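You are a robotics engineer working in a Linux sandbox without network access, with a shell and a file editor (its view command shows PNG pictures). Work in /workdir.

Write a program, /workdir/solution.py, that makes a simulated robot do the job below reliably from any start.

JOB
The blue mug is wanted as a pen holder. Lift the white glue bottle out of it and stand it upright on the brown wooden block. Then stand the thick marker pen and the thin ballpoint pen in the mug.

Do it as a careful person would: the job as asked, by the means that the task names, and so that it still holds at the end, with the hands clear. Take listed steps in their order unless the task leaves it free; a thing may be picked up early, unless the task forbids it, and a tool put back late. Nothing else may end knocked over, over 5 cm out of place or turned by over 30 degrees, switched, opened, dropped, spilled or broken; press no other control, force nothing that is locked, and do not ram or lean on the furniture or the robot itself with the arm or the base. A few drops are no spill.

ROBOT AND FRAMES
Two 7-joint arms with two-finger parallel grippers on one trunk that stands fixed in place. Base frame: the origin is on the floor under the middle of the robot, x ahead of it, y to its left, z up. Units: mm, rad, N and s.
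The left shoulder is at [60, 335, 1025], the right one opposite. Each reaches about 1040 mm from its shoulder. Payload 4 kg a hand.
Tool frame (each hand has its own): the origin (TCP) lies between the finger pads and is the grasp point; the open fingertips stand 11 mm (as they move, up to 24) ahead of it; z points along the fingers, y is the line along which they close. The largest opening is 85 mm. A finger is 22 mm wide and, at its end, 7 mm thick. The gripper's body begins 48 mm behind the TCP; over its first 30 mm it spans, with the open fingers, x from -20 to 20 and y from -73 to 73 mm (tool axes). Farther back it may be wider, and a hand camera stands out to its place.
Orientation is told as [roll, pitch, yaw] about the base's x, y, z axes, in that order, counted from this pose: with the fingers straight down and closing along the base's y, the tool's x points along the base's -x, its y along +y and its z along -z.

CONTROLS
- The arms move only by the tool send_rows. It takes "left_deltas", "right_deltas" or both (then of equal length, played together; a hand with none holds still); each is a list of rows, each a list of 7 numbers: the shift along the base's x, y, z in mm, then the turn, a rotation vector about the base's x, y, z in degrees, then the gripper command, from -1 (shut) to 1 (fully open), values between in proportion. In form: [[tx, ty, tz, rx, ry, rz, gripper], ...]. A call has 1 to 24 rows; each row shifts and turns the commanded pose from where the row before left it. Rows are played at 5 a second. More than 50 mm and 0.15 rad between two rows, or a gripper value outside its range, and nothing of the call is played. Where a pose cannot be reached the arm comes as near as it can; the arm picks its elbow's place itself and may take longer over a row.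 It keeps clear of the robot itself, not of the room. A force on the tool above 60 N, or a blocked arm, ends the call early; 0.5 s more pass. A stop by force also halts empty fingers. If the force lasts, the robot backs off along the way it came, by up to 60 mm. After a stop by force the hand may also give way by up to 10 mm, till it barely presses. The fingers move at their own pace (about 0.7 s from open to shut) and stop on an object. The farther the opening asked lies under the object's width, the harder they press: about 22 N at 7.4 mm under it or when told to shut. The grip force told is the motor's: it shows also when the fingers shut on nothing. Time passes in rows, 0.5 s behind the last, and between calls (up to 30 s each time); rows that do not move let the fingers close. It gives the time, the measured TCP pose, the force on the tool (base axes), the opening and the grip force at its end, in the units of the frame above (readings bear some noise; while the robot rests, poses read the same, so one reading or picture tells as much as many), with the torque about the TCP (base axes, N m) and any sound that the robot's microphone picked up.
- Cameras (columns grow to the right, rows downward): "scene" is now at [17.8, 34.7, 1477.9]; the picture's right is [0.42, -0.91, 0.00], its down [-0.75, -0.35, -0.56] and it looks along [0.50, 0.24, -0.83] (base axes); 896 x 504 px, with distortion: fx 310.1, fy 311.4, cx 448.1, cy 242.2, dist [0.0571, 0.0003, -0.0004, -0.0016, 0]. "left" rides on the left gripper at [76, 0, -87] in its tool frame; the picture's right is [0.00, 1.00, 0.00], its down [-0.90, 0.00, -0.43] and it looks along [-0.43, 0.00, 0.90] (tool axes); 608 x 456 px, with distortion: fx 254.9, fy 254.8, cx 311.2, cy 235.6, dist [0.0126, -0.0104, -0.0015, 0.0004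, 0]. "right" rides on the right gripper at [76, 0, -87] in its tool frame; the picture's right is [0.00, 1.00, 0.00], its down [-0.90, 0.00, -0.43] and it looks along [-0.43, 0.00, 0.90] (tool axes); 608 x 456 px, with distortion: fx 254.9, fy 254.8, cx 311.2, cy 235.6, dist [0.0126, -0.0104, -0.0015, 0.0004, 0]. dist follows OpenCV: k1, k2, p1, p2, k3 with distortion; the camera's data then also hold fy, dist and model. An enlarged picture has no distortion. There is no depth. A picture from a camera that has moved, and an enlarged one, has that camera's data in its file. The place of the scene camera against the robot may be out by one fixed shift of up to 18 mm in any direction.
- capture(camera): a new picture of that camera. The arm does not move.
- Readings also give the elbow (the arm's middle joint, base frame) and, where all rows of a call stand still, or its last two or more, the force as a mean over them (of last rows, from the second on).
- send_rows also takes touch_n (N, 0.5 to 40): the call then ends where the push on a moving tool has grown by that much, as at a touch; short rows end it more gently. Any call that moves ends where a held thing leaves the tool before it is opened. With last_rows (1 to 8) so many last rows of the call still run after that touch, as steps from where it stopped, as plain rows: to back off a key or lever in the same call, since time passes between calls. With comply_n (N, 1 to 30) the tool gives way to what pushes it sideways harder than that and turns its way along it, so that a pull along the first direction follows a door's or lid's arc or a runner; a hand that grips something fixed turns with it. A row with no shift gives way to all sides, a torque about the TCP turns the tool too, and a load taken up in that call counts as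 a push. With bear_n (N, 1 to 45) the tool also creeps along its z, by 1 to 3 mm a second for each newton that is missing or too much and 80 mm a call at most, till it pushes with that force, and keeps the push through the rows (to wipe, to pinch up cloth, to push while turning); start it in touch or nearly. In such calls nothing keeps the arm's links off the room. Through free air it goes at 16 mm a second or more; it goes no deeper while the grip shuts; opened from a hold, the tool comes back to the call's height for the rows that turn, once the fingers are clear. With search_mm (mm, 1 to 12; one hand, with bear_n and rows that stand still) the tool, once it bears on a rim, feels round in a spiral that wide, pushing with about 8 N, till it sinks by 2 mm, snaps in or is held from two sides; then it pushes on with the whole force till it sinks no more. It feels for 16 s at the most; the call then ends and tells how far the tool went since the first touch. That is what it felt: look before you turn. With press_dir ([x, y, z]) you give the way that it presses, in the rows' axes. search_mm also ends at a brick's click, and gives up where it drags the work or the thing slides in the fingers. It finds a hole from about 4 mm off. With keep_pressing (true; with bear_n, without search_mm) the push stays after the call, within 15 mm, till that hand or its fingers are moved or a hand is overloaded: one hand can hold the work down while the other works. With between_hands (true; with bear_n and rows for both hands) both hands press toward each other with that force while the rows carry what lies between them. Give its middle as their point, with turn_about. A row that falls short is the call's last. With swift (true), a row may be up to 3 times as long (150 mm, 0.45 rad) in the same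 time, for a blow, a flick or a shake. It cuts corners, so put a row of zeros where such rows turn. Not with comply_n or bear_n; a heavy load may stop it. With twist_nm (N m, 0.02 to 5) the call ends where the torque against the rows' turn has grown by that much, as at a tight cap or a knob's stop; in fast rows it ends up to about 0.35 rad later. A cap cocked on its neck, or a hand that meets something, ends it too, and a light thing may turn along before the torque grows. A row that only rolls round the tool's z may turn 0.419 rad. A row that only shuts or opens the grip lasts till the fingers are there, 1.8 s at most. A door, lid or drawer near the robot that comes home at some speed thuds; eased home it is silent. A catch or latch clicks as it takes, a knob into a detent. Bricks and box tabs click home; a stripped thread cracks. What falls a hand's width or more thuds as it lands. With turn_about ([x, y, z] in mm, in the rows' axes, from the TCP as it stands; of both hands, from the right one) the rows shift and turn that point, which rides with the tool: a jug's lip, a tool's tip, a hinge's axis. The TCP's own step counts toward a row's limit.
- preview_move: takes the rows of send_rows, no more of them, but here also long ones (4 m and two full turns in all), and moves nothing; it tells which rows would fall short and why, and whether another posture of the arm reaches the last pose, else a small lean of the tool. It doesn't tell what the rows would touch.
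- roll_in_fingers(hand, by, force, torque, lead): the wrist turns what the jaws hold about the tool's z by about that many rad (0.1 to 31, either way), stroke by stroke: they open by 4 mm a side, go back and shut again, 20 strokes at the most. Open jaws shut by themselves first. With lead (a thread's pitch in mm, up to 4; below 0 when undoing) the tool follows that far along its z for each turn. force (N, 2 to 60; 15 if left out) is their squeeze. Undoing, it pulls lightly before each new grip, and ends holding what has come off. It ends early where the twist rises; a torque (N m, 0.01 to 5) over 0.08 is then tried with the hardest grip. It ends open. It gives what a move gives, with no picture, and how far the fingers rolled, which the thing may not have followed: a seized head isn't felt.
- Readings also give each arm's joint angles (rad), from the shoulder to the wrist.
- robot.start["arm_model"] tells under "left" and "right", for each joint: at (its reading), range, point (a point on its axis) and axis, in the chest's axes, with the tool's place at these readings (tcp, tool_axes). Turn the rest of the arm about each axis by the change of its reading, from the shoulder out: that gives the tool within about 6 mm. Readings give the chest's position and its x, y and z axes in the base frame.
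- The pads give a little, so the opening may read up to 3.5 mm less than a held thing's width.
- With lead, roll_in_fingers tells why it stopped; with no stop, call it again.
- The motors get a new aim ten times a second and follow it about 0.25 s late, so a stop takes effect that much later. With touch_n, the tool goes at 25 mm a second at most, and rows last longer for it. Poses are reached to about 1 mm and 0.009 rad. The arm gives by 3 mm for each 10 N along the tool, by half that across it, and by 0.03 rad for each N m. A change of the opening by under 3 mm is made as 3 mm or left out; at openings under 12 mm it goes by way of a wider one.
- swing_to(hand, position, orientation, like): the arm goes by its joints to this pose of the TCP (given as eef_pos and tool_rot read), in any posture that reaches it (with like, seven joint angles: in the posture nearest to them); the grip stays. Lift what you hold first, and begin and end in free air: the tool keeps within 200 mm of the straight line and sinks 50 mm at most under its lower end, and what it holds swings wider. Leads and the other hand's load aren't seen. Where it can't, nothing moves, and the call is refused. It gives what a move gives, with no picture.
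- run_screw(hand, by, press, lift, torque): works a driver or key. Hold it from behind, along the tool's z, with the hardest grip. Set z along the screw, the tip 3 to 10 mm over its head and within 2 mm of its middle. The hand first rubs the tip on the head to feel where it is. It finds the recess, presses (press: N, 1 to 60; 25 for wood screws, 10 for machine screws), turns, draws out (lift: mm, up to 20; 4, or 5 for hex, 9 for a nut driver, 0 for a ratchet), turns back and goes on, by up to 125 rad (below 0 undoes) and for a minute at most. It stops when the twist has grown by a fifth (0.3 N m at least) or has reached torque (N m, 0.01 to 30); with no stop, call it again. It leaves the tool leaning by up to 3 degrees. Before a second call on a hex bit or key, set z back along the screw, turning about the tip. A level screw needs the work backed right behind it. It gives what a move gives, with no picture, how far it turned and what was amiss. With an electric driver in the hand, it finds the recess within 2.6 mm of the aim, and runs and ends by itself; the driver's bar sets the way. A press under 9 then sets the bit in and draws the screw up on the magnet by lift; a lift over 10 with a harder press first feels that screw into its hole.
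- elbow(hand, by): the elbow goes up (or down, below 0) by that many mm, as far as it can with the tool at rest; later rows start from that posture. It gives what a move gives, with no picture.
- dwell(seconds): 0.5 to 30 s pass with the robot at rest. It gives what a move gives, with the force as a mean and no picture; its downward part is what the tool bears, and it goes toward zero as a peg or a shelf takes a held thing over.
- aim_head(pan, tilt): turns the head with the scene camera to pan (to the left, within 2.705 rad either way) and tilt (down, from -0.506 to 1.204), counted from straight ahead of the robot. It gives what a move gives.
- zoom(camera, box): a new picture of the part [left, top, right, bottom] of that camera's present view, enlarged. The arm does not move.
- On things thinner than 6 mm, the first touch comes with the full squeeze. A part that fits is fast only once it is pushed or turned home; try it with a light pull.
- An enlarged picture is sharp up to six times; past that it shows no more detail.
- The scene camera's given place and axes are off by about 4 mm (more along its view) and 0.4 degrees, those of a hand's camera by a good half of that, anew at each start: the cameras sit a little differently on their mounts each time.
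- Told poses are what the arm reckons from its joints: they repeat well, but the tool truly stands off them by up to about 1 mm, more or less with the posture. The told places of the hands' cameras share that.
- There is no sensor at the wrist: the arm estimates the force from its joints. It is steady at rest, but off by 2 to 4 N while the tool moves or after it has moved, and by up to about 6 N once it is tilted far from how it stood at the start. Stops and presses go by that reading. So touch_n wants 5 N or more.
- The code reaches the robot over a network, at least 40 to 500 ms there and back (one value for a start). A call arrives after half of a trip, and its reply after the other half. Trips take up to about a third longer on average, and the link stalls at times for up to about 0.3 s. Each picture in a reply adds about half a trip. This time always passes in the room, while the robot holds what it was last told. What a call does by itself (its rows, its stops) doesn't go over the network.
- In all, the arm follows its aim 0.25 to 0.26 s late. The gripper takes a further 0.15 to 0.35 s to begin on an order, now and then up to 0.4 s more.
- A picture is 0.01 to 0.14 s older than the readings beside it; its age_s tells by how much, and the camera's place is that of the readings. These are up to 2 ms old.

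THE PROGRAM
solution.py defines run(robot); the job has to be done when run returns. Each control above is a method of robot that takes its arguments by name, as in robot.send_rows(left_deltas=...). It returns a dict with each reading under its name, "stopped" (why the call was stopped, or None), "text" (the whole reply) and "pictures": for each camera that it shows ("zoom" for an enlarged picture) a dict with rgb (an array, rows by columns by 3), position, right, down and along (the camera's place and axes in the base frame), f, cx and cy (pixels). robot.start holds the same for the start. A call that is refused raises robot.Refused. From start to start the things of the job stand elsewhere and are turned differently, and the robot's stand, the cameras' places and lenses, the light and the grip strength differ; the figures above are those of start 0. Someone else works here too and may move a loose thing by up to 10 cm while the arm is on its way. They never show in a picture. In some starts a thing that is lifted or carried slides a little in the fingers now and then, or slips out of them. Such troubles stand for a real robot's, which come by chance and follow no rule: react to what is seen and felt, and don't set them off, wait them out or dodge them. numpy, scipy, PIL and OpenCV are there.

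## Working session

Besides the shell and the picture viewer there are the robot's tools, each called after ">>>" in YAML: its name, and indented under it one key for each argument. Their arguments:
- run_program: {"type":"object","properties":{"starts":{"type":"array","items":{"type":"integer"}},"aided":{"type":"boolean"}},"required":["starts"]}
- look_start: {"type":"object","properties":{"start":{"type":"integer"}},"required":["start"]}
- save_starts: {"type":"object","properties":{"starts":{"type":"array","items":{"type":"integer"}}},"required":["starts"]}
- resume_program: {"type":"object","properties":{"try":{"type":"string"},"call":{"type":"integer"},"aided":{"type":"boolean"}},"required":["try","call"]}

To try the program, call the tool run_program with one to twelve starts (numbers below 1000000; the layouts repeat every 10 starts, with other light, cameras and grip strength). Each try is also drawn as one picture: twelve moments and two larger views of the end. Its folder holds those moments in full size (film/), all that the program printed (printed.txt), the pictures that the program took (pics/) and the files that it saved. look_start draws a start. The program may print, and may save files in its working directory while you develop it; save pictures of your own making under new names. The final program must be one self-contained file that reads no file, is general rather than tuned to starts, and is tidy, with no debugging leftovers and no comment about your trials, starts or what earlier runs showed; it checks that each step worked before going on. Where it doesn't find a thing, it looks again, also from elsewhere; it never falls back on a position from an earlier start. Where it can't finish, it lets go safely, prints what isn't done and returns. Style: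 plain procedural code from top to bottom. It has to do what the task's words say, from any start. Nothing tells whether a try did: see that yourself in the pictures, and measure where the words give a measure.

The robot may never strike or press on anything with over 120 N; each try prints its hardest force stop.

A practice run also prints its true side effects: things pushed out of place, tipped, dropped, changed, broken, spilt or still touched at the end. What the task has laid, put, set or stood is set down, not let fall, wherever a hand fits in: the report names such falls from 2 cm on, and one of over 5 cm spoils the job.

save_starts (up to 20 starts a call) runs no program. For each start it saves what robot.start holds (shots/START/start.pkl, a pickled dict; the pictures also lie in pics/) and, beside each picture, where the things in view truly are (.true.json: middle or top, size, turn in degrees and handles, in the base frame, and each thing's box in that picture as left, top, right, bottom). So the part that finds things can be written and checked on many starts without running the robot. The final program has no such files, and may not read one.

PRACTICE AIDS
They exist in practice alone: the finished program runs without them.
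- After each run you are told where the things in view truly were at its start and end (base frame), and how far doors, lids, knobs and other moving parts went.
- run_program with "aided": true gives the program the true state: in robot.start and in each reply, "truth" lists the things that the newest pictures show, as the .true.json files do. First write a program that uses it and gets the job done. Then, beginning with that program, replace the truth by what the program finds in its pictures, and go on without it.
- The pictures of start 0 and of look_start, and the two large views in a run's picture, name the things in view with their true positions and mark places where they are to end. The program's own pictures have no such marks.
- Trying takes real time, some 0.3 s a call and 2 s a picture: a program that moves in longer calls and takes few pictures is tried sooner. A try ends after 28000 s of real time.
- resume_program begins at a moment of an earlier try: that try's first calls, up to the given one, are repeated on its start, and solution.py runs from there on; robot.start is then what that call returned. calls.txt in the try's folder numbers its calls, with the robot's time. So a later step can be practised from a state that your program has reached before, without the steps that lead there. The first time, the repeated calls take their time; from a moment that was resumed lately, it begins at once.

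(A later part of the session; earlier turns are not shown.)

View /workdir/my/v0.png

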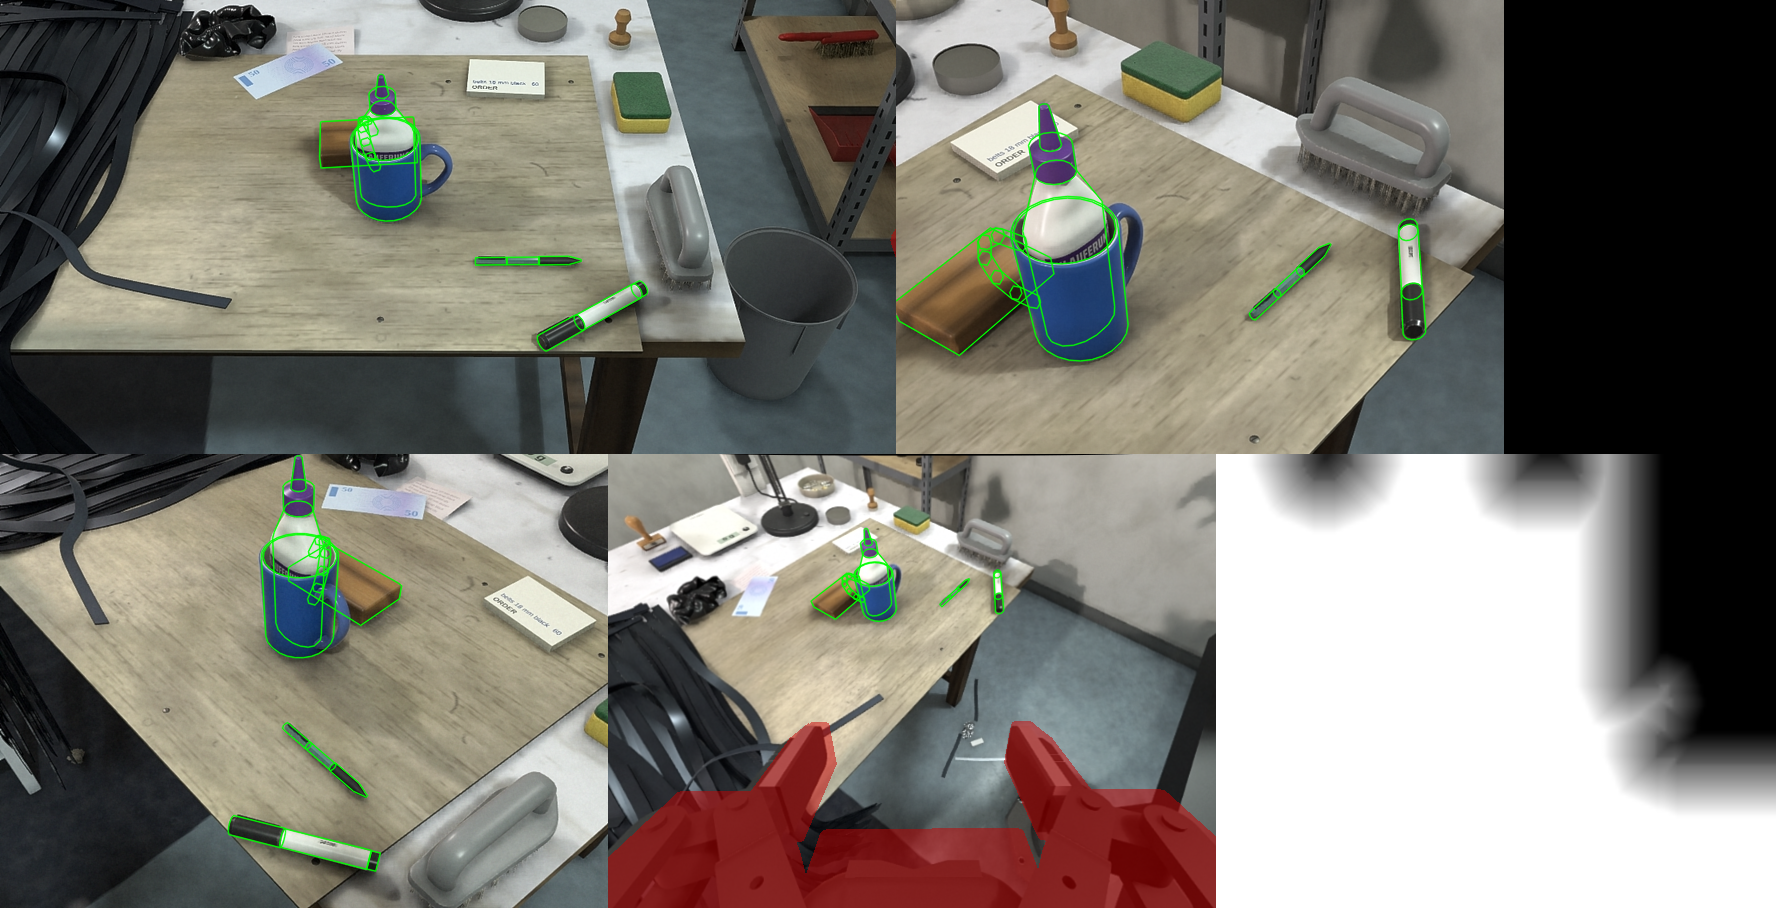

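```bash
cd /workdir && cat dev/p1_shapes.py
```

```text
"""Stands the glue bottle on the wooden block, then the marker and the ballpoint pen in the mug.

A hand that is not working waits at a post from which its camera watches the bench. Each thing
is found by fitting its coloured shape to the pictures of all three cameras, and every move is
checked against these shapes. Units are mm and degrees. A tool pose is (x, y, z, heading, roll,
tilt): tilt 0 points the fingers down, a positive tilt raises them toward the heading, camera on top.
"""
import itertools
from functools import lru_cache
from types import SimpleNamespace

import cv2
import numpy as np
from scipy.optimize import least_squares
from scipy.spatial import ConvexHull
from scipy.spatial.transform import Rotation

HANDS = ("left", "right")
CAMERAS = ("scene", "left", "right")
PENS = ("marker", "ballpoint")
UP = np.array([0.0, 0.0, 1.0])

ZONE_X, ZONE_Y = (400, 1080), (-420, 420)  # what the arms can reach of the bench
CLUTTER_HEIGHT = 90                        # assumed for whatever else covers the wood

MUG_HEIGHT, MUG_FLOOR, MUG_BORE = 95, 7, 35.5
BLOCK_HEIGHT = 22
CAP_HEIGHT, CAP_WIDTH = 141, 29
LENGTH = {"bottle": 175, "marker": 135, "ballpoint": 118}
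LYING_WIDTH = {"bottle": 66, "marker": 17.5, "ballpoint": 9}
LYING_HEIGHT = {"bottle": 21, "marker": 9, "ballpoint": 4.5}  # of the axis


# ---------------------------------------------------------------- frames and shapes

def frame(position=(0, 0, 0), rotation=np.eye(3)):
    """A 4 x 4 pose, or a stack of them."""
    shape = np.broadcast_shapes(np.shape(position)[:-1], np.shape(rotation)[:-2])
    result = np.tile(np.eye(4), shape + (1, 1))
    result[..., :3, :3] = rotation
    result[..., :3, 3] = position
    return result


def carry(pose, points):
    """Points of a pose's own frame (or of each in a stack) in the outer frame."""
    return points @ np.swapaxes(pose[..., :3, :3], -1, -2) + pose[..., None, :3, 3]


def within(pose, points):
    """Points of the outer frame in a pose's own frame."""
    return (points - pose[:3, 3]) @ pose[:3, :3]


def on_axis(pose, station):
    return pose[:3, 3] + station * pose[:3, 2]


def unit(vector):
    return vector / np.linalg.norm(vector, axis=-1, keepdims=True)


def bearing(vector):
    return np.degrees(np.arctan2(vector[..., 1], vector[..., 0]))


def nearest_turn(angle, reference):
    return reference + (angle - reference + 180) % 360 - 180


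def box(xs, ys, zs):
    return np.array(list(itertools.product(xs, ys, zs)), float)


def turned(*rings, sides=16):
    """Corners of a solid round z, from rings of (z, radius) or (z, radius in x, radius in y)."""
    angles = np.arange(sides) * 2 * np.pi / sides
    return np.array([(r[1] * np.cos(a), r[-1] * np.sin(a), r[0]) for r in rings for a in angles])


def handle_parts():
    line = [(38, 77), (55, 81), (68, 73), (72, 58), (66, 41), (53, 28), (38, 22)]
    ball = np.vstack([np.diag([5, 6.5, 5]), -np.diag([5, 6.5, 5]), box((-3, 3), (-4, 4), (-3, 3))])
    return [("blue", np.vstack([ball + (a[0], 0, a[1]), ball + (b[0], 0, b[1])]))
            for a, b in zip(line, line[1:])]


# Each thing as convex parts with their colours; z runs up from the foot, or along a pen.
PARTS = {
    "mug": [("blue", turned((0, 36), (4, 39), (MUG_HEIGHT, 39), sides=24)),
            ("any", turned((MUG_HEIGHT - 0.1, 37), (MUG_HEIGHT, 37), sides=24))] + handle_parts(),
    "bottle": [("plain", turned((0, 30, 18), (4, 33, 21), (100, 33, 21), (133, 13))),
               ("purple", turned((133, 14.3), (151, 14.3))),
               ("purple", turned((151, 7), (175, 3)))],
    "block": [("brown", np.vstack([box((-60, 60), (-35, 35), (2, 19)),
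                                   box((-57, 57), (-32, 32), (0, BLOCK_HEIGHT))]))],
    "marker": [("black", turned((0, 8.3), (8, 8.3))),
               ("white", turned((8, 8.6), (87, 8.6))),
               ("black", turned((87, 9), (135, 9)))],
    "ballpoint": [("teal or black", turned((0, 4.1), (35, 4.1), sides=8)),
                  ("teal", turned((35, 4.1), (71, 4.1), sides=8)),
                  ("black", turned((71, 4.7), (104, 4.7), (118, 1), sides=8))],
}
KEY_PART = {"mug": 0, "bottle": 1, "block": 0, "marker": 1, "ballpoint": 1}  # the most telling one


def middle(name):
    """The middle of a thing's most telling part, in its own frame."""
    corners = PARTS[name][KEY_PART[name]][1]
    return (corners.min(0) + corners.max(0)) / 2


def fingertip(opening):
    """How far the fingertips stand ahead of the TCP."""
    return np.sqrt(57.15 ** 2 - (opening / 2 - 5.7) ** 2) - 33


def hand_parts(opening):
    """The hand as (convex part, room to leave round it), in the tool frame; fingers first."""
    half, tip = opening / 2, fingertip(opening)
    finger = np.vstack([box((-11, 11), (half, half + 7), (tip - 38, tip)),
                        box((-8, 8), (half + 13,), (tip - 42, tip - 7))])
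    linkage = np.vstack([box((-14, 14), (half + 1, half + 29), (tip - 42,)),
                         box((-19, 19), (half + 1,), (tip - 50,)),
                         box((-19, 19), (60 + half / 6,), (-58 - 0.6 * half, -70 - 0.6 * half)),
                         box((-19, 19), (7, 38), (-85,))])
    mirror = np.array([1, -1, 1])
    return [(finger, 0), (finger * mirror, 0), (linkage, 2), (linkage * mirror, 2),
            (box((-20, 20), (-22, 22), (-100, -48)), 2),
            (box((-54, -20), (-16, 16), (-122, -80)), 5),
            (box((68, 106), (-15, 15), (-117, -80)), 5),
            (box((36, 75), (-46, 46), (-163, -134)), 6),
            (turned((-98, 38), (-260, 38), sides=8), 6),
            (turned((-250, 52), (-358, 52), sides=8), 10)]


def skin(corners, spacing):
    """Points spread along the edges of a convex part."""
    edges = {tuple(sorted(pair)) for face in ConvexHull(corners).simplices
             for pair in itertools.combinations(face, 2)}
    points = np.vstack([corners] + [
        np.linspace(corners[a], corners[b], 2 + int(np.linalg.norm(corners[a] - corners[b]) / spacing))
        for a, b in sorted(edges)])
    return points[np.unique(np.round(points / spacing), axis=0, return_index=True)[1]]


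@lru_cache(maxsize=None)
def hand_skin(opening):
    """Points on the hand, the room to leave round each, and which of them are on the fingers."""
    parts = [(skin(corners, 7 + 2.2 * room), room) for corners, room in hand_parts(opening)]
    rooms = np.concatenate([np.full(len(points), room) for points, room in parts])
    return np.vstack([points for points, _ in parts]), rooms, rooms == 0


@lru_cache(maxsize=None)
def thing_skin(name):
    spacing = {"bottle": 14, "marker": 7, "ballpoint": 4}[name]
    return np.vstack([skin(corners, spacing) for _, corners in PARTS[name]])


@lru_cache(maxsize=None)
def thing_faces(name):
    """The planes that bound each part of a thing, and the corners of a box round all of it."""
    corners = np.vstack([part for _, part in PARTS[name]])
    faces = [np.unique(ConvexHull(part).equations.round(3), axis=0) for _, part in PARTS[name]]
    return faces, corners.min(0), corners.max(0)


def gap_to(name, pose, points, far=40.0):
    """How far each point is from a thing (below 0: inside it), up to `far`."""
    faces, low, high = thing_faces(name)
    local = within(pose, points)
    near = np.all((local > low - far) & (local < high + far), axis=-1)
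    local = local[near]
    found = np.min([(local @ planes[:, :3].T + planes[:, 3]).max(1) for planes in faces], axis=0)
    if name == "mug":
        found = np.maximum(found, MUG_BORE - np.hypot(local[:, 0], local[:, 1]))
    gaps = np.full(near.shape, far)
    gaps[near] = np.minimum(found, far)
    return gaps


def displacement(name, before, after):
    """How far a thing has moved between two poses; a pen's spin does not count."""
    marks = np.array([[0, 0, 0], [0, 0, LENGTH.get(name, 0)]], float)
    return np.linalg.norm(carry(after, marks) - carry(before, marks), axis=1).max()
```

```bash
cd /workdir && cat dev/p2_vision.py
```

```text
# ---------------------------------------------------------------- pictures

def camera_pose(picture):
    axes = np.column_stack([picture[key] for key in ("right", "down", "along")])
    return frame(picture["position"], Rotation.from_matrix(axes).as_matrix())


def project(view, points):
    """Pixels and depths of points."""
    local = within(view.eye, points)
    depth = np.maximum(local[..., 2:], 1.0)
    return local[..., :2] * view.f / depth + view.centre, depth[..., 0]


def sample(view, image, points):
    """An image's values where points appear in a view; 0 outside of it."""
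    pixels = np.rint(project(view, points)[0]).astype(int)
    inside = np.all((pixels >= 0) & (pixels < image.shape[1::-1]), axis=-1)
    values = np.zeros(inside.shape + image.shape[2:], image.dtype)
    values[inside] = image[pixels[inside][:, 1], pixels[inside][:, 0]]
    return values


def outline(pixels):
    """The convex outline of some pixels, in sixteenths of a pixel."""
    return cv2.convexHull(np.rint(np.clip(pixels, -2e4, 2e4) * 16).astype(np.int32))


def robot_mask(w, view):
    """Where the robot's arms and hands show in a view."""
    mask = np.zeros(view.tone.shape[:2], np.uint8)
    ball = turned((-45, 35), (0, 60), (45, 35), sides=8)
    for hand in HANDS:
        tool = tool_frame(w, hand)
        parts = [carry(tool, corners) for corners, _ in hand_parts(w.read[hand + "_grip_width"])]
        if hand != view.camera:
            joints = [w.arms[hand].shoulder, np.array(w.read[hand + "_elbow"]), on_axis(tool, -w.arms[hand].hand)]
            parts += [np.vstack([ball + a, ball + b]) for a, b in zip(joints, joints[1:])]
        for corners in parts[:5] if hand == view.camera else parts:
            pixels, depth = project(view, corners)
            if depth.min() > 5:
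                rim = 1.0 if hand == view.camera else 5.0
                cv2.fillConvexPoly(mask, outline(pixels), 1, shift=4)
                cv2.polylines(mask, [outline(pixels)], True, 1, int(1 + 2 * rim * view.f / depth.mean()), shift=4)
    return mask > 0


def ramp(value, threshold, width):
    return np.clip((value - threshold) / width, -1, 1)


def classify(w, view):
    """Rates each pixel from -1 to 1 for each colour, by how it differs from the bench's wood."""
    camera = w.cameras[view.camera]
    view.eye = view.told @ camera.error
    view.free = ~robot_mask(w, view)
    red, blue, light = np.moveaxis(view.tone - camera.wood, 2, 0)
    wood = -ramp(np.hypot(red, blue), 0.07, 0.02)
    bare = light[(wood > 0) & view.free]
    light = light - (np.median(bare) if bare.size > 0.1 * light.size else 0)
    teal = np.minimum(ramp(-red, 0.17, 0.07), -ramp(blue, 0.3, 0.07))
    grey = np.minimum.reduce([ramp(blue - red, 0.085, 0.04), -ramp(blue, 0.3, 0.07), -ramp(-red, 0.2, 0.05)])
    black = np.maximum(np.minimum(grey, ramp(-light, 0.25, 0.2)),
                       np.minimum(ramp(-light, 1.0, 0.2), -ramp(np.hypot(red, blue), 0.3, 0.07)))
    purple = np.minimum(ramp(blue, 0.35, 0.15), ramp(red, 0.05, 0.08))
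    view.colours = {
        "wood": wood, "teal": teal, "black": black, "purple": purple, "any": np.zeros_like(wood),
        "white": np.minimum(grey, ramp(light, -0.3, 0.2)),
        "blue": np.minimum(ramp(blue, 0.33, 0.15), ramp(-red, 0.1, 0.1)),
        "brown": np.minimum(ramp(red - blue, 0.2, 0.1), ramp(red, 0.07, 0.04)),
        "plain": np.maximum.reduce([grey, purple, black]),
        "teal or black": np.maximum(teal, black),
    }


def take_view(w, name, points=None):
    """A picture of one camera, enlarged to the given points if there are any."""
    camera = w.cameras[name]
    limits = np.tile(camera.size, 2)
    window = limits * [0, 0, 1, 1]
    if points is not None:
        eye = camera.mount if name == "scene" else tool_frame(w, name) @ camera.mount
        pixels = project(SimpleNamespace(eye=eye @ camera.error, f=camera.f, centre=camera.centre), points)[0]
        wanted = np.clip(np.r_[pixels.min(0), pixels.max(0)], 0, limits)
        if np.all(wanted[2:] - wanted[:2] > 40):
            window = wanted
    picture = w.robot.zoom(camera=name, box=[int(edge) for edge in window])["pictures"]["zoom"]
    logs = np.log(cv2.GaussianBlur(picture["rgb"].astype(np.float32), (0, 0), 0.8) + 8)
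    tone = np.dstack([logs[..., 0] - logs[..., 1], logs[..., 2] - logs[..., 1], logs.mean(2)])
    view = SimpleNamespace(camera=name, told=camera_pose(picture), tone=tone, f=picture["f"],
                           centre=np.array([picture["cx"], picture["cy"]]))
    classify(w, view)
    return view


# ---------------------------------------------------------------- fitting shapes to pictures

def paint(view, name, pose):
    """Draws a thing: part i as 1 + i, a band round it as 1 + i + the number of parts.

    Gives the drawing, the slice of the view that it covers and the mm^2 of one pixel."""
    projected = [project(view, carry(pose, corners)) for _, corners in PARTS[name]]
    depths = [depth.mean() for _, depth in projected]
    pixel = np.mean(depths) / view.f
    if min(depth.min() for _, depth in projected) < 15:
        return np.zeros((0, 0), np.uint8), np.s_[:0, :0], 0.0
    band = int(1 + 7 / pixel)
    pixels = np.vstack([pixels for pixels, _ in projected])
    size = view.free.shape[::-1]
    low = np.clip(pixels.min(0) - band, 0, size).astype(int)
    high = np.clip(pixels.max(0) + band, 0, size).astype(int)
    drawing = np.zeros((high - low)[::-1], np.uint8)
    if drawing.size:
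        outlines = [(int(i), outline(projected[i][0] - low)) for i in np.argsort(depths)[::-1]]
        for i, shape in outlines:
            cv2.polylines(drawing, [shape], True, 1 + i + len(outlines), band, shift=4)
        for i, shape in outlines:
            cv2.fillConvexPoly(drawing, shape, 1 + i, shift=4)
    return drawing, np.s_[low[1]:high[1], low[0]:high[0]], pixel ** 2


def evidence_for(w, name, views):
    """Per view: what each pixel scores under each number of a thing's drawing, and which pixels count.

    Pixels that the robot covers, or that another known thing accounts for, do not count."""
    evidence = []
    for view in views:
        taken = np.zeros(view.free.shape, np.uint8)
        for other in w.poses.keys() - {name}:
            drawing, window, _ = paint(view, other, w.poses[other])
            for i, (colour, _) in enumerate(PARTS[other]):
                taken[window] |= (drawing == 1 + i) & (view.colours[colour][window] > 0)
        counts = view.free & (cv2.dilate(taken, np.ones((3, 3), np.uint8)) == 0)
        inner = [view.colours[colour] * counts for colour, _ in PARTS[name]]
        scores = np.stack([np.zeros_like(inner[0])] + inner + [-np.maximum(part, 0) for part in inner])
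        evidence.append((view, scores, counts))
    return evidence


def agreement(evidence, name, pose):
    """How well the pictures agree with a thing in this pose, in mm^2."""
    total = 0.0
    for view, scores, _ in evidence:
        drawing, window, area = paint(view, name, pose)
        total += area * np.take_along_axis(scores[(slice(None),) + window], drawing[None], 0).sum()
    return total


def judge(evidence, name, pose):
    """A pose with its agreement, the share of one silhouette that shows of it, and the agreement per mm^2."""
    visible, whole = 0.0, 1.0
    coloured = [1 + i for i, (colour, _) in enumerate(PARTS[name]) if colour != "any"]
    for view, _, counts in evidence:
        drawing, window, area = paint(view, name, pose)
        inside = np.isin(drawing, coloured)
        visible += area * (inside & counts[window]).sum()
        whole = max(whole, area * inside.sum())
    score = agreement(evidence, name, pose)
    return SimpleNamespace(pose=pose, score=score, shown=visible / whole, match=score / max(visible, 1.0))


def refine(evidence, name, pose_of, start, steps=(8, 4, 2, 1, 0.5)):
    """Climbs from `start` to the numbers whose pose agrees best with the pictures."""
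    best = np.array(start, float)
    top = agreement(evidence, name, pose_of(best))
    for step in steps:
        for _ in range(10):
            before = top
            for move in np.eye(len(best)) * step:
                for numbers in (best + move, best - move):
                    score = agreement(evidence, name, pose_of(numbers))
                    if score > top:
                        best, top = numbers, score
                        break
            if top == before:
                break
    return judge(evidence, name, pose_of(best))


def refine_along(evidence, name, pose, pivot, shifts, turns, **options):
    """Refines a pose by shifts along some directions and turns about some axes through a pivot."""
    shifts, turns = np.reshape(shifts, (-1, 3)), np.reshape(turns, (-1, 3))

    def pose_of(numbers):
        turn = Rotation.from_rotvec(numbers[len(shifts):] @ turns / 60).as_matrix()
        return frame(pivot - turn @ pivot + numbers[:len(shifts)] @ shifts, turn) @ pose

    return refine(evidence, name, pose_of, np.zeros(len(shifts) + len(turns)), **options)


# ---------------------------------------------------------------- finding the things

def support(w, name, places):
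    """The height of what a thing rests on at these (x, y): bench, block or the mug's floor."""
    places = np.asarray(places)[..., :2]
    points = np.concatenate([places, np.full(places.shape[:-1] + (1,), w.table)], -1)
    height = points[..., 2].copy()
    if name in LENGTH and "block" in w.poses:
        height += BLOCK_HEIGHT * np.all(np.abs(within(w.poses["block"], points)[..., :2]) < (57, 32), axis=-1)
    if name == "bottle" and "mug" in w.poses:
        height += MUG_FLOOR * (np.linalg.norm(places - w.poses["mug"][:2, 3], axis=-1) < 25)
    return height


def resting_pose(w, name, lying, numbers):
    """The pose(s) of a thing at rest, from (x, y) of its key part and its turn as an arc at 60 mm."""
    numbers = np.asarray(numbers, float)
    turn = Rotation.from_rotvec(numbers[..., 2:] / 60 * UP).as_matrix()
    height = support(w, name, numbers) + (LYING_HEIGHT[name] if lying else middle(name)[2])
    if lying:
        turn = turn @ np.array([[0, 0, 1], [1, 0, 0], [0, 1, 0]])
    return frame(np.concatenate([numbers[..., :2], height[..., None]], -1) - turn @ middle(name), turn)


def leaning_pose(w, name, flipped, numbers):
    """The pose of a pen in the mug, from (x, y) of its foot and of where it passes the rim."""
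    room = MUG_BORE - LYING_HEIGHT[name] + 1
    low, high = (spot * min(1.0, room / max(np.linalg.norm(spot), 1e-6)) for spot in np.reshape(numbers, (2, 2)))
    axis = unit(np.r_[high - low, MUG_HEIGHT - MUG_FLOOR - LYING_HEIGHT[name] / 2])
    foot = w.poses["mug"][:3, 3] + np.r_[low, MUG_FLOOR + LYING_HEIGHT[name] * np.hypot(*axis[:2])]
    if flipped:
        foot, axis = foot + LENGTH[name] * axis, -axis
    side = unit(np.cross([0, 1, 0], axis))
    return frame(foot, np.column_stack([side, np.cross(axis, side), axis]))


def zone_grid(step):
    xs, ys = np.arange(*ZONE_X, step), np.arange(*ZONE_Y, step)
    return np.stack(np.meshgrid(xs, ys, indexing="ij"), -1).astype(float)


def resting_guesses(w, evidence, name, lying, count):
    """The likeliest places of a thing at rest anywhere in the zone, as (votes, numbers)."""
    places = zone_grid(3 if name == "ballpoint" else 6).reshape(-1, 2)
    height = support(w, name, places) + (LYING_HEIGHT[name] if lying else middle(name)[2])
    votes = sum(sample(view, scores[1 + KEY_PART[name]], np.c_[places, height]) for view, scores, _ in evidence)
    places = places[votes > max(0.3, 0.3 * votes.max())]
    if not len(places):
        return []
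    arcs = np.linspace(0, 120 * np.pi, 36 if lying else 8, endpoint=False)
    numbers = np.c_[np.repeat(places, len(arcs), 0), np.tile(arcs, len(places))]
    poses = resting_pose(w, name, lying, numbers)
    votes = np.zeros(len(numbers))
    for i, (_, corners) in enumerate(PARTS[name]):
        centre, half = corners.mean(0), np.ptp(corners, axis=0) / 2
        probes = {1 + i: centre + 0.6 * np.diag(half)[np.argmax(half)] * [[-1], [0], [1]]}
        if name in PENS:
            probes[1 + i + len(PARTS[name])] = centre + [[half[0] + 8, 0, 0], [-half[0] - 8, 0, 0]]
        for number, points in probes.items():
            votes += sum(sample(view, scores[number], carry(poses, points)).sum(1) for view, scores, _ in evidence)
    guesses = []
    while len(guesses) < count and votes.max() > 0:
        best = numbers[np.argmax(votes)]
        guesses.append((votes.max(), best))
        alike = np.cos((numbers[:, 2] - best[2]) / 60) > 0.5
        votes[alike & (np.linalg.norm(numbers[:, :2] - best[:2], axis=1) < 40)] = 0
    return guesses


def resting_fits(w, evidence, name):
    fits = []
    for lying in {"mug": [False], "block": [False], "bottle": [False, True]}.get(name, [True]):
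        for _, guess in resting_guesses(w, evidence, name, lying, 3):
            fits.append(refine(evidence, name, lambda numbers: resting_pose(w, name, lying, numbers), guess))
    return fits


def leaning_fits(w, evidence, name):
    spots = [np.zeros(2)] + list(turned((0, 24), sides=6)[:, :2])
    starts = [np.r_[low, high] for low in spots for high in turned((0, 28), sides=14)[:, :2]]
    fits = []
    for flipped in (False, True):
        def pose_of(numbers):
            return leaning_pose(w, name, flipped, numbers)
        ranked = sorted(starts, key=lambda numbers: -agreement(evidence, name, pose_of(numbers)))
        fits += [refine(evidence, name, pose_of, start) for start in ranked[:2]]
    return fits


def convincing(fit):
    return fit.match > 0.3 and fit.shown > 0.3


def find(w, name, views):
    """Searches the pictures for a thing that is not in a hand, and notes its pose if it shows."""
    evidence = evidence_for(w, name, views)
    fits = resting_fits(w, evidence, name)
    if name in PENS and "mug" in w.poses and not any(fit.match > 0.55 and fit.shown > 1 for fit in fits):
        fits += leaning_fits(w, evidence, name)
    if name in w.poses:
        fits.append(judge(evidence, name, w.poses[name]))
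    if not fits:
        return False
    best = max(fits, key=lambda fit: fit.score)
    if name in LENGTH and best.match < 0.6 and best.shown > 1 and not in_mug(w, name, best.pose):
        askew = refine_along(evidence, name, best.pose, on_axis(best.pose, LENGTH[name] / 2), np.eye(3), np.eye(3))
        if askew.match > best.match + 0.15 and askew.shown > 1:
            best = askew
    if convincing(best):
        w.poses[name] = best.pose
    return convincing(best)


def in_mug(w, name, pose):
    """Whether a thing in this pose reaches well down into the mug."""
    if "mug" not in w.poses:
        return False
    ends = within(w.poses["mug"], carry(pose, np.array([[0, 0, 0], [0, 0, LENGTH[name]]], float)))
    foot, top = ends[np.argsort(ends[:, 2])]
    return np.hypot(*foot[:2]) < MUG_BORE and foot[2] < 0.6 * MUG_HEIGHT and top[2] > 0.9 * MUG_HEIGHT


def align_cameras(w, views):
    """Corrects the cameras' mounts and the bench's height, so that all views agree on the known things."""
    names = list(w.poses)
    centres = np.array([carry(w.poses[name], middle(name)[None])[0] for name in names])
    rays = []
    for i, name in enumerate(names):
        for evidence in evidence_for(w, name, views):
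            view = evidence[0]
            fit = refine_along([evidence], name, w.poses[name], centres[i], view.eye[:3, :2].T, [],
                               steps=(16, 8, 4, 2, 1, 0.5, 0.25))
            if convincing(fit):
                rays.append((i, view, unit(within(view.eye, carry(fit.pose, middle(name)[None])[0]))))
    spread = np.array([[10.0] * 3 + [0.006] * 3] + [[2.0] * 3 + [0.004] * 3] * 2)

    def unpack(numbers):
        errors = numbers[:18].reshape(3, 6) * spread
        mounts = frame(errors[:, :3], Rotation.from_rotvec(errors[:, 3:]).as_matrix())
        return dict(zip(CAMERAS, mounts)), np.c_[numbers[19:].reshape(-1, 2), np.full(len(names), numbers[18])]

    def misses(numbers):
        errors, shifts = unpack(numbers)
        off = [np.cross(within(view.told @ errors[view.camera], centres[i] + shifts[i]), ray) for i, view, ray in rays]
        return np.concatenate([numbers[:18], numbers[18:] / 50] + [miss / 0.7 for miss in off])

    errors, shifts = unpack(least_squares(misses, np.zeros(19 + 2 * len(names)), loss="soft_l1", f_scale=2).x)
    w.table += shifts[0, 2]
    for name, shift in zip(names, shifts):
        w.poses[name] = frame(shift) @ w.poses[name]
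    for view in views:
        w.cameras[view.camera].error = errors[view.camera]
        classify(w, view)


def find_bench(w, views):
    """Finds the mug, and by it the bench's height and the colour of the wood in each camera."""
    evidence = evidence_for(w, "mug", views)
    options = []
    for w.table in np.arange(550.0, 1000.0, 12.0):
        for _, guess in resting_guesses(w, evidence, "mug", False, 1):
            options.append(judge(evidence, "mug", resting_pose(w, "mug", False, guess)))
    if not options:
        return False
    pose = max(options, key=lambda fit: fit.score).pose
    fit = refine_along(evidence, "mug", pose, pose[:3, 3], np.eye(3), UP, steps=(16, 8, 4, 2, 1))
    if fit.match < 0.1:
        return False
    w.poses["mug"], w.table = fit.pose, fit.pose[2, 3]
    around = fit.pose[:3, 3] + turned(*[(0, radius) for radius in range(70, 200, 10)], sides=60)
    for view in views:
        tones = sample(view, view.tone, around)[sample(view, view.free, around)]
        if len(tones) > 50:
            w.cameras[view.camera].wood = np.median(tones, axis=0)
        classify(w, view)
    align_cameras(w, views)
    return True


def map_clutter(w, views):
    """Notes where the bench begins and how far each spot of it is from anything that covers the wood."""
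    step = 5
    places = zone_grid(step)
    points = np.dstack([places, np.full(places.shape[:2], w.table)])
    bare = np.any([sample(view, (view.colours["wood"] > 0) & view.free, points) for view in views], axis=0)
    bare = cv2.morphologyEx(bare.astype(np.uint8), cv2.MORPH_OPEN, np.ones((3, 3), np.uint8)) > 0
    w.front = places[np.argmax(bare.mean(1) > 0.5 * bare.mean(1).max()), 0, 0]
    covered = ~bare & (places[..., 0] > w.front + 2 * step)
    for name, pose in w.poses.items():
        covered &= gap_to(name, pose, points) > 30
    covered = cv2.morphologyEx(covered.astype(np.uint8), cv2.MORPH_OPEN, np.ones((7, 7), np.uint8))
    w.clutter = step * (cv2.distanceTransform(1 - covered, cv2.DIST_L2, 3)
                        - cv2.distanceTransform(covered, cv2.DIST_L2, 3))
```

```bash
cd /workdir && cat dev/vt.py && cat dev/kin.py && ls dev runs my
```

```text
import pickle,glob,time,sys
exec(open('dev/p1_shapes.py').read()+open('dev/p2_vision.py').read())
def tool_frame(w,h): return frame(w.read[h+'_eef_pos'],Rotation.from_euler('xyz',w.read[h+'_tool_rot']).as_matrix()@np.diag([-1.,1,-1]))
NM={'mug':'mug','bottle':'glue bottle','block':'burnishing block','marker':'marker pen','ballpoint':'ballpoint pen'}
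def undist(c):
    K=np.array([[c['f'],0,c['cx']],[0,c['fy'],c['cy']],[0,0,1]]); K2=K.copy();K2[1,1]=c['f']
    return dict(c,rgb=cv2.undistort(c['rgb'],K,np.array(c['dist']),None,K2))
def overlay(w,view,rgb):
    im=rgb[...,::-1].copy(); im[~view.free]=im[~view.free]//2+np.uint8([0,0,100])
    for n,p in w.poses.items():
        for _,c in PARTS[n]: cv2.polylines(im,[outline(project(view,carry(p,c))[0])],True,(0,255,0),1,cv2.LINE_AA,shift=4)
    return im
np.set_printoptions(precision=1,suppress=True,linewidth=170)
for k,f in enumerate(sorted(glob.glob('runs/0[01]*/survey.pkl'))):
    d=pickle.load(open(f,'rb')); t0=time.time()
    class R:
        wide=True
        def zoom(s,camera,box): return {'pictures':{'zoom':undist(d[camera+'_raw']) if s.wide else d[camera]}}
    w=SimpleNamespace(robot=R(),read=d['r'],poses={},table=0,arms={h:SimpleNamespace(shoulder=np.array([60,s*335,1025.]),hand=309.5) for h,s in (('left',1),('right',-1))},
      cameras={c:SimpleNamespace(error=np.eye(4),wood=np.float32([0.03,-0.12,5]),size=np.array([608,456])) for c in CAMERAS})
    wide=[take_view(w,c) for c in CAMERAS]
    ok=find_bench(w,wide); t1=time.time(); tb=w.table
    w.robot.wide=False
    views=[take_view(w,c) for c in CAMERAS]
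    res=[find(w,n,views) for n in PARTS]; t2=time.time()
    align_cameras(w,views)
    res=[find(w,n,views) for n in PARTS]
    for v in wide: classify(w,v)
    map_clutter(w,[views[0]]+wide[1:])
    s=''
    for n in w.poses:
        t=d['truth'][NM[n]]; p=w.poses[n]; fit=judge(evidence_for(w,n,views),n,p)
        c=on_axis(p,LENGTH[n]/2) if n in LENGTH else p[:3,3]; tc=np.array(t['centre'])+([0,18,0] if n=='mug' else 0)
        yaw=bearing(p[:3,2] if n in PENS else p[:3,0]); m=180 if n in('block','bottle') else 360
        s+=f" {n[:3]}{(c-tc)[:2]}{(yaw-t['yaw']+m/2)%m-m/2:.0f}d m{fit.match:.2f}"
    print(f[5:16],all(res),f'{tb:.0f} {w.table:.1f} fr{w.front:.0f} t{t1-t0:.1f} {t2-t1:.1f}',s,w.cameras['scene'].error[:3,3])
    if k in (0,3):
        cl=cv2.resize(np.uint8(np.clip(w.clutter*2+100,0,255))[::-1,::-1],(560,454))
        ims=[overlay(w,v,d[v.camera]['rgb'])[:454] for v in views]; wi=overlay(w,wide[1],undist(d['left_raw'])['rgb'])[:454]
        a=np.hstack(ims[:2]); b=np.hstack([ims[2],wi,np.dstack([cl]*3)]); a=np.pad(a,((0,0),(0,b.shape[1]-a.shape[1]),(0,0)))
        cv2.imwrite(f'my/v{k}.png',np.vstack([a,b]))
import numpy as np
from scipy.spatial.transform import Rotation as Rot
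UP=np.array([0.,0.,1.])
DOWN_POSE=np.diag([-1.,1.,-1.])
def tool_pose(r,h):
    return np.array(r[h+'_eef_pos'],float), Rot.from_euler('xyz',r[h+'_tool_rot']).as_matrix()@DOWN_POSE
def pointing(az,tilt):
    a,t=np.radians(az),np.radians(tilt)
    z=np.array([np.sin(t)*np.cos(a),np.sin(t)*np.sin(a),-np.cos(t)])
    x=np.array([np.cos(t)*np.cos(a),np.cos(t)*np.sin(a),np.sin(t)])
    return np.column_stack([x,np.cross(z,x),z])
def arm_of(start,h):
    m=start['arm_model'][h]; C=np.array(start['chest axes']).T; o=np.array(start['chest position'])
    return dict(at=np.array(m['at']),range=np.array(m['range']),point=np.array(m['point'])@C.T+o,axis=np.array(m['axis'])@C.T,
                tcp=C@m['tcp']+o,R=C@np.array(m['tool_axes']).T)
def fk(arm,q):
    q=np.atleast_2d(q); n=len(q)
    R=np.tile(np.eye(3),(n,1,1)); t=np.zeros((n,3)); P=[];A=[]
    for i in range(7):
        p=R@arm['point'][i]+t; ax=arm['axis'][i]/np.linalg.norm(arm['axis'][i])
        P.append(p);A.append(R@ax)
        R=R@Rot.from_rotvec(np.outer(q[:,i]-arm['at'][i],ax)).as_matrix()
        t=p-R@arm['point'][i]
    return R@arm['tcp']+t,R@arm['R'],np.stack(P,1),np.stack(A,1)
def ik(arm,p,R,q0,it=40,rest=None):
    p=np.atleast_2d(p); R=R.reshape(-1,3,3); q=np.array(np.broadcast_to(q0,(len(p),7)),float)
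    for k in range(it):
        pp,RR,P,A=fk(arm,q)
        e=np.hstack([(p-pp)/300,Rot.from_matrix(R@RR.transpose(0,2,1)).as_rotvec()])
        J=np.concatenate([np.cross(A,pp[:,None]-P)/300,A],2).transpose(0,2,1)
        Ji=J.transpose(0,2,1)@np.linalg.inv(J@J.transpose(0,2,1)+1e-3*np.eye(6))
        dq=(Ji@e[...,None])[...,0]
        if rest is not None and k<it-8:
            z=-0.3*q*rest
            dq+=z-(Ji@(J@z[...,None]))[...,0]
        dq/=np.maximum(1,np.abs(dq).max(1)/0.4)[:,None]
        q=np.clip(q+dq,arm['range'][:,0]+.02,arm['range'][:,1]-.02)
    return q,np.linalg.norm(e,axis=1)*300
def rows_to(p,R,p1,R1,g,step=40,ang=0.14):
    rv=Rot.from_matrix(R1@R.T).as_rotvec()
    n=int(max(1,np.ceil(np.linalg.norm(p1-p)/step),np.ceil(np.linalg.norm(rv)/ang)))
    return [[float(v) for v in list((p1-p)/n)+list(np.degrees(rv)/n)+[g]]]*n
S={}
def note(r,h,tag=''):
    S['r']=r
    extra={k:v for k,v in r.items() if k not in('text','truth','pictures','t','chest position','chest axes','head pan, tilt','arm_model') and not k.startswith(('left_','right_','left joints','right joints')) and v is not None}
    print(tag,'t',r['t'],h,r[h+'_eef_pos'],r[h+'_tool_rot'],'F',r[h+'_ft_force'],'w',r[h+'_grip_width'],r[h+'_gripper_force'],'q',r[h+'_joint angles'],extra)
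    return r
def move(robot,h,p1,R1,g,step=40,tag='move',**kw):
    p,R=tool_pose(S['r'],h)
    rr=rows_to(p,R,np.array(p1,float),R1,g,step)
    for i in range(0,len(rr),24):
        r=robot.send_rows(**{h+'_deltas':rr[i:i+24]},**kw); S['r']=r
        if r['stopped']: break
    return note(r,h,tag)
def grip(robot,h,g):
    return note(robot.send_rows(**{h+'_deltas':[[0,0,0,0,0,0,g]]}),h,'grip')
def swing(robot,h,p,R,q=None):
    arm=arm_of(robot.start,h)
    if q is None:
        s=arm['point'][1]; w=np.array(p)-309*R[:,2]; az=np.arctan2(w[1]-s[1],w[0]-s[0])
        q0=np.array([az*arm['axis'][0][2],0.8,0,1.4,0,0.3,0])
        q,e=ik(arm,np.array(p,float),R,q0,60,np.array([0,0,1,0,.3,0,0])); q=q[0]; print('   ik',q.round(2),e.round(1))
    r=robot.swing_to(hand=h,position=[float(v) for v in p],orientation=[float(v) for v in Rot.from_matrix(R@DOWN_POSE.T).as_euler('xyz')],like=[float(v) for v in q])
    return note(r,h,'swing')
def proj(c,P):
    d=np.array(P)-c['position']; z=d@c['along']
    return c['cx']+c['f']*(d@c['right'])/z, c['cy']+c['f']*(d@c['down'])/z
def zoom_at(robot,cam,P,size):
    c=robot.capture(camera=cam)['pictures'][cam]
    u,v=proj(c,P); w=size*c['f']/np.linalg.norm(np.array(P)-c['position'])
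    H,W=c['rgb'].shape[:2]
    return robot.zoom(camera=cam,box=[int(max(0,u-w)),int(max(0,v-w)),int(min(W,u+w)),int(min(H,v+w))])
dev:
am.py
e1.py
e2.py
e3.py
e4.py
kin.py
mont.py
p1_shapes.py
p2_vision.py
rect.py
t.py
vt.py

my:
a.png
b.png
sc0.png
sc1.png
v0.png
v3.png
z.png

runs:
002_start0
003_start0
004_start0
005_start0
006_start0
007_start0
008_start0
009_start22
010_start20
010_start21
010_start23
010_start24
010_start25
010_start26
010_start27
010_start28
010_start29
010_start30
010_start31
010_start33
```

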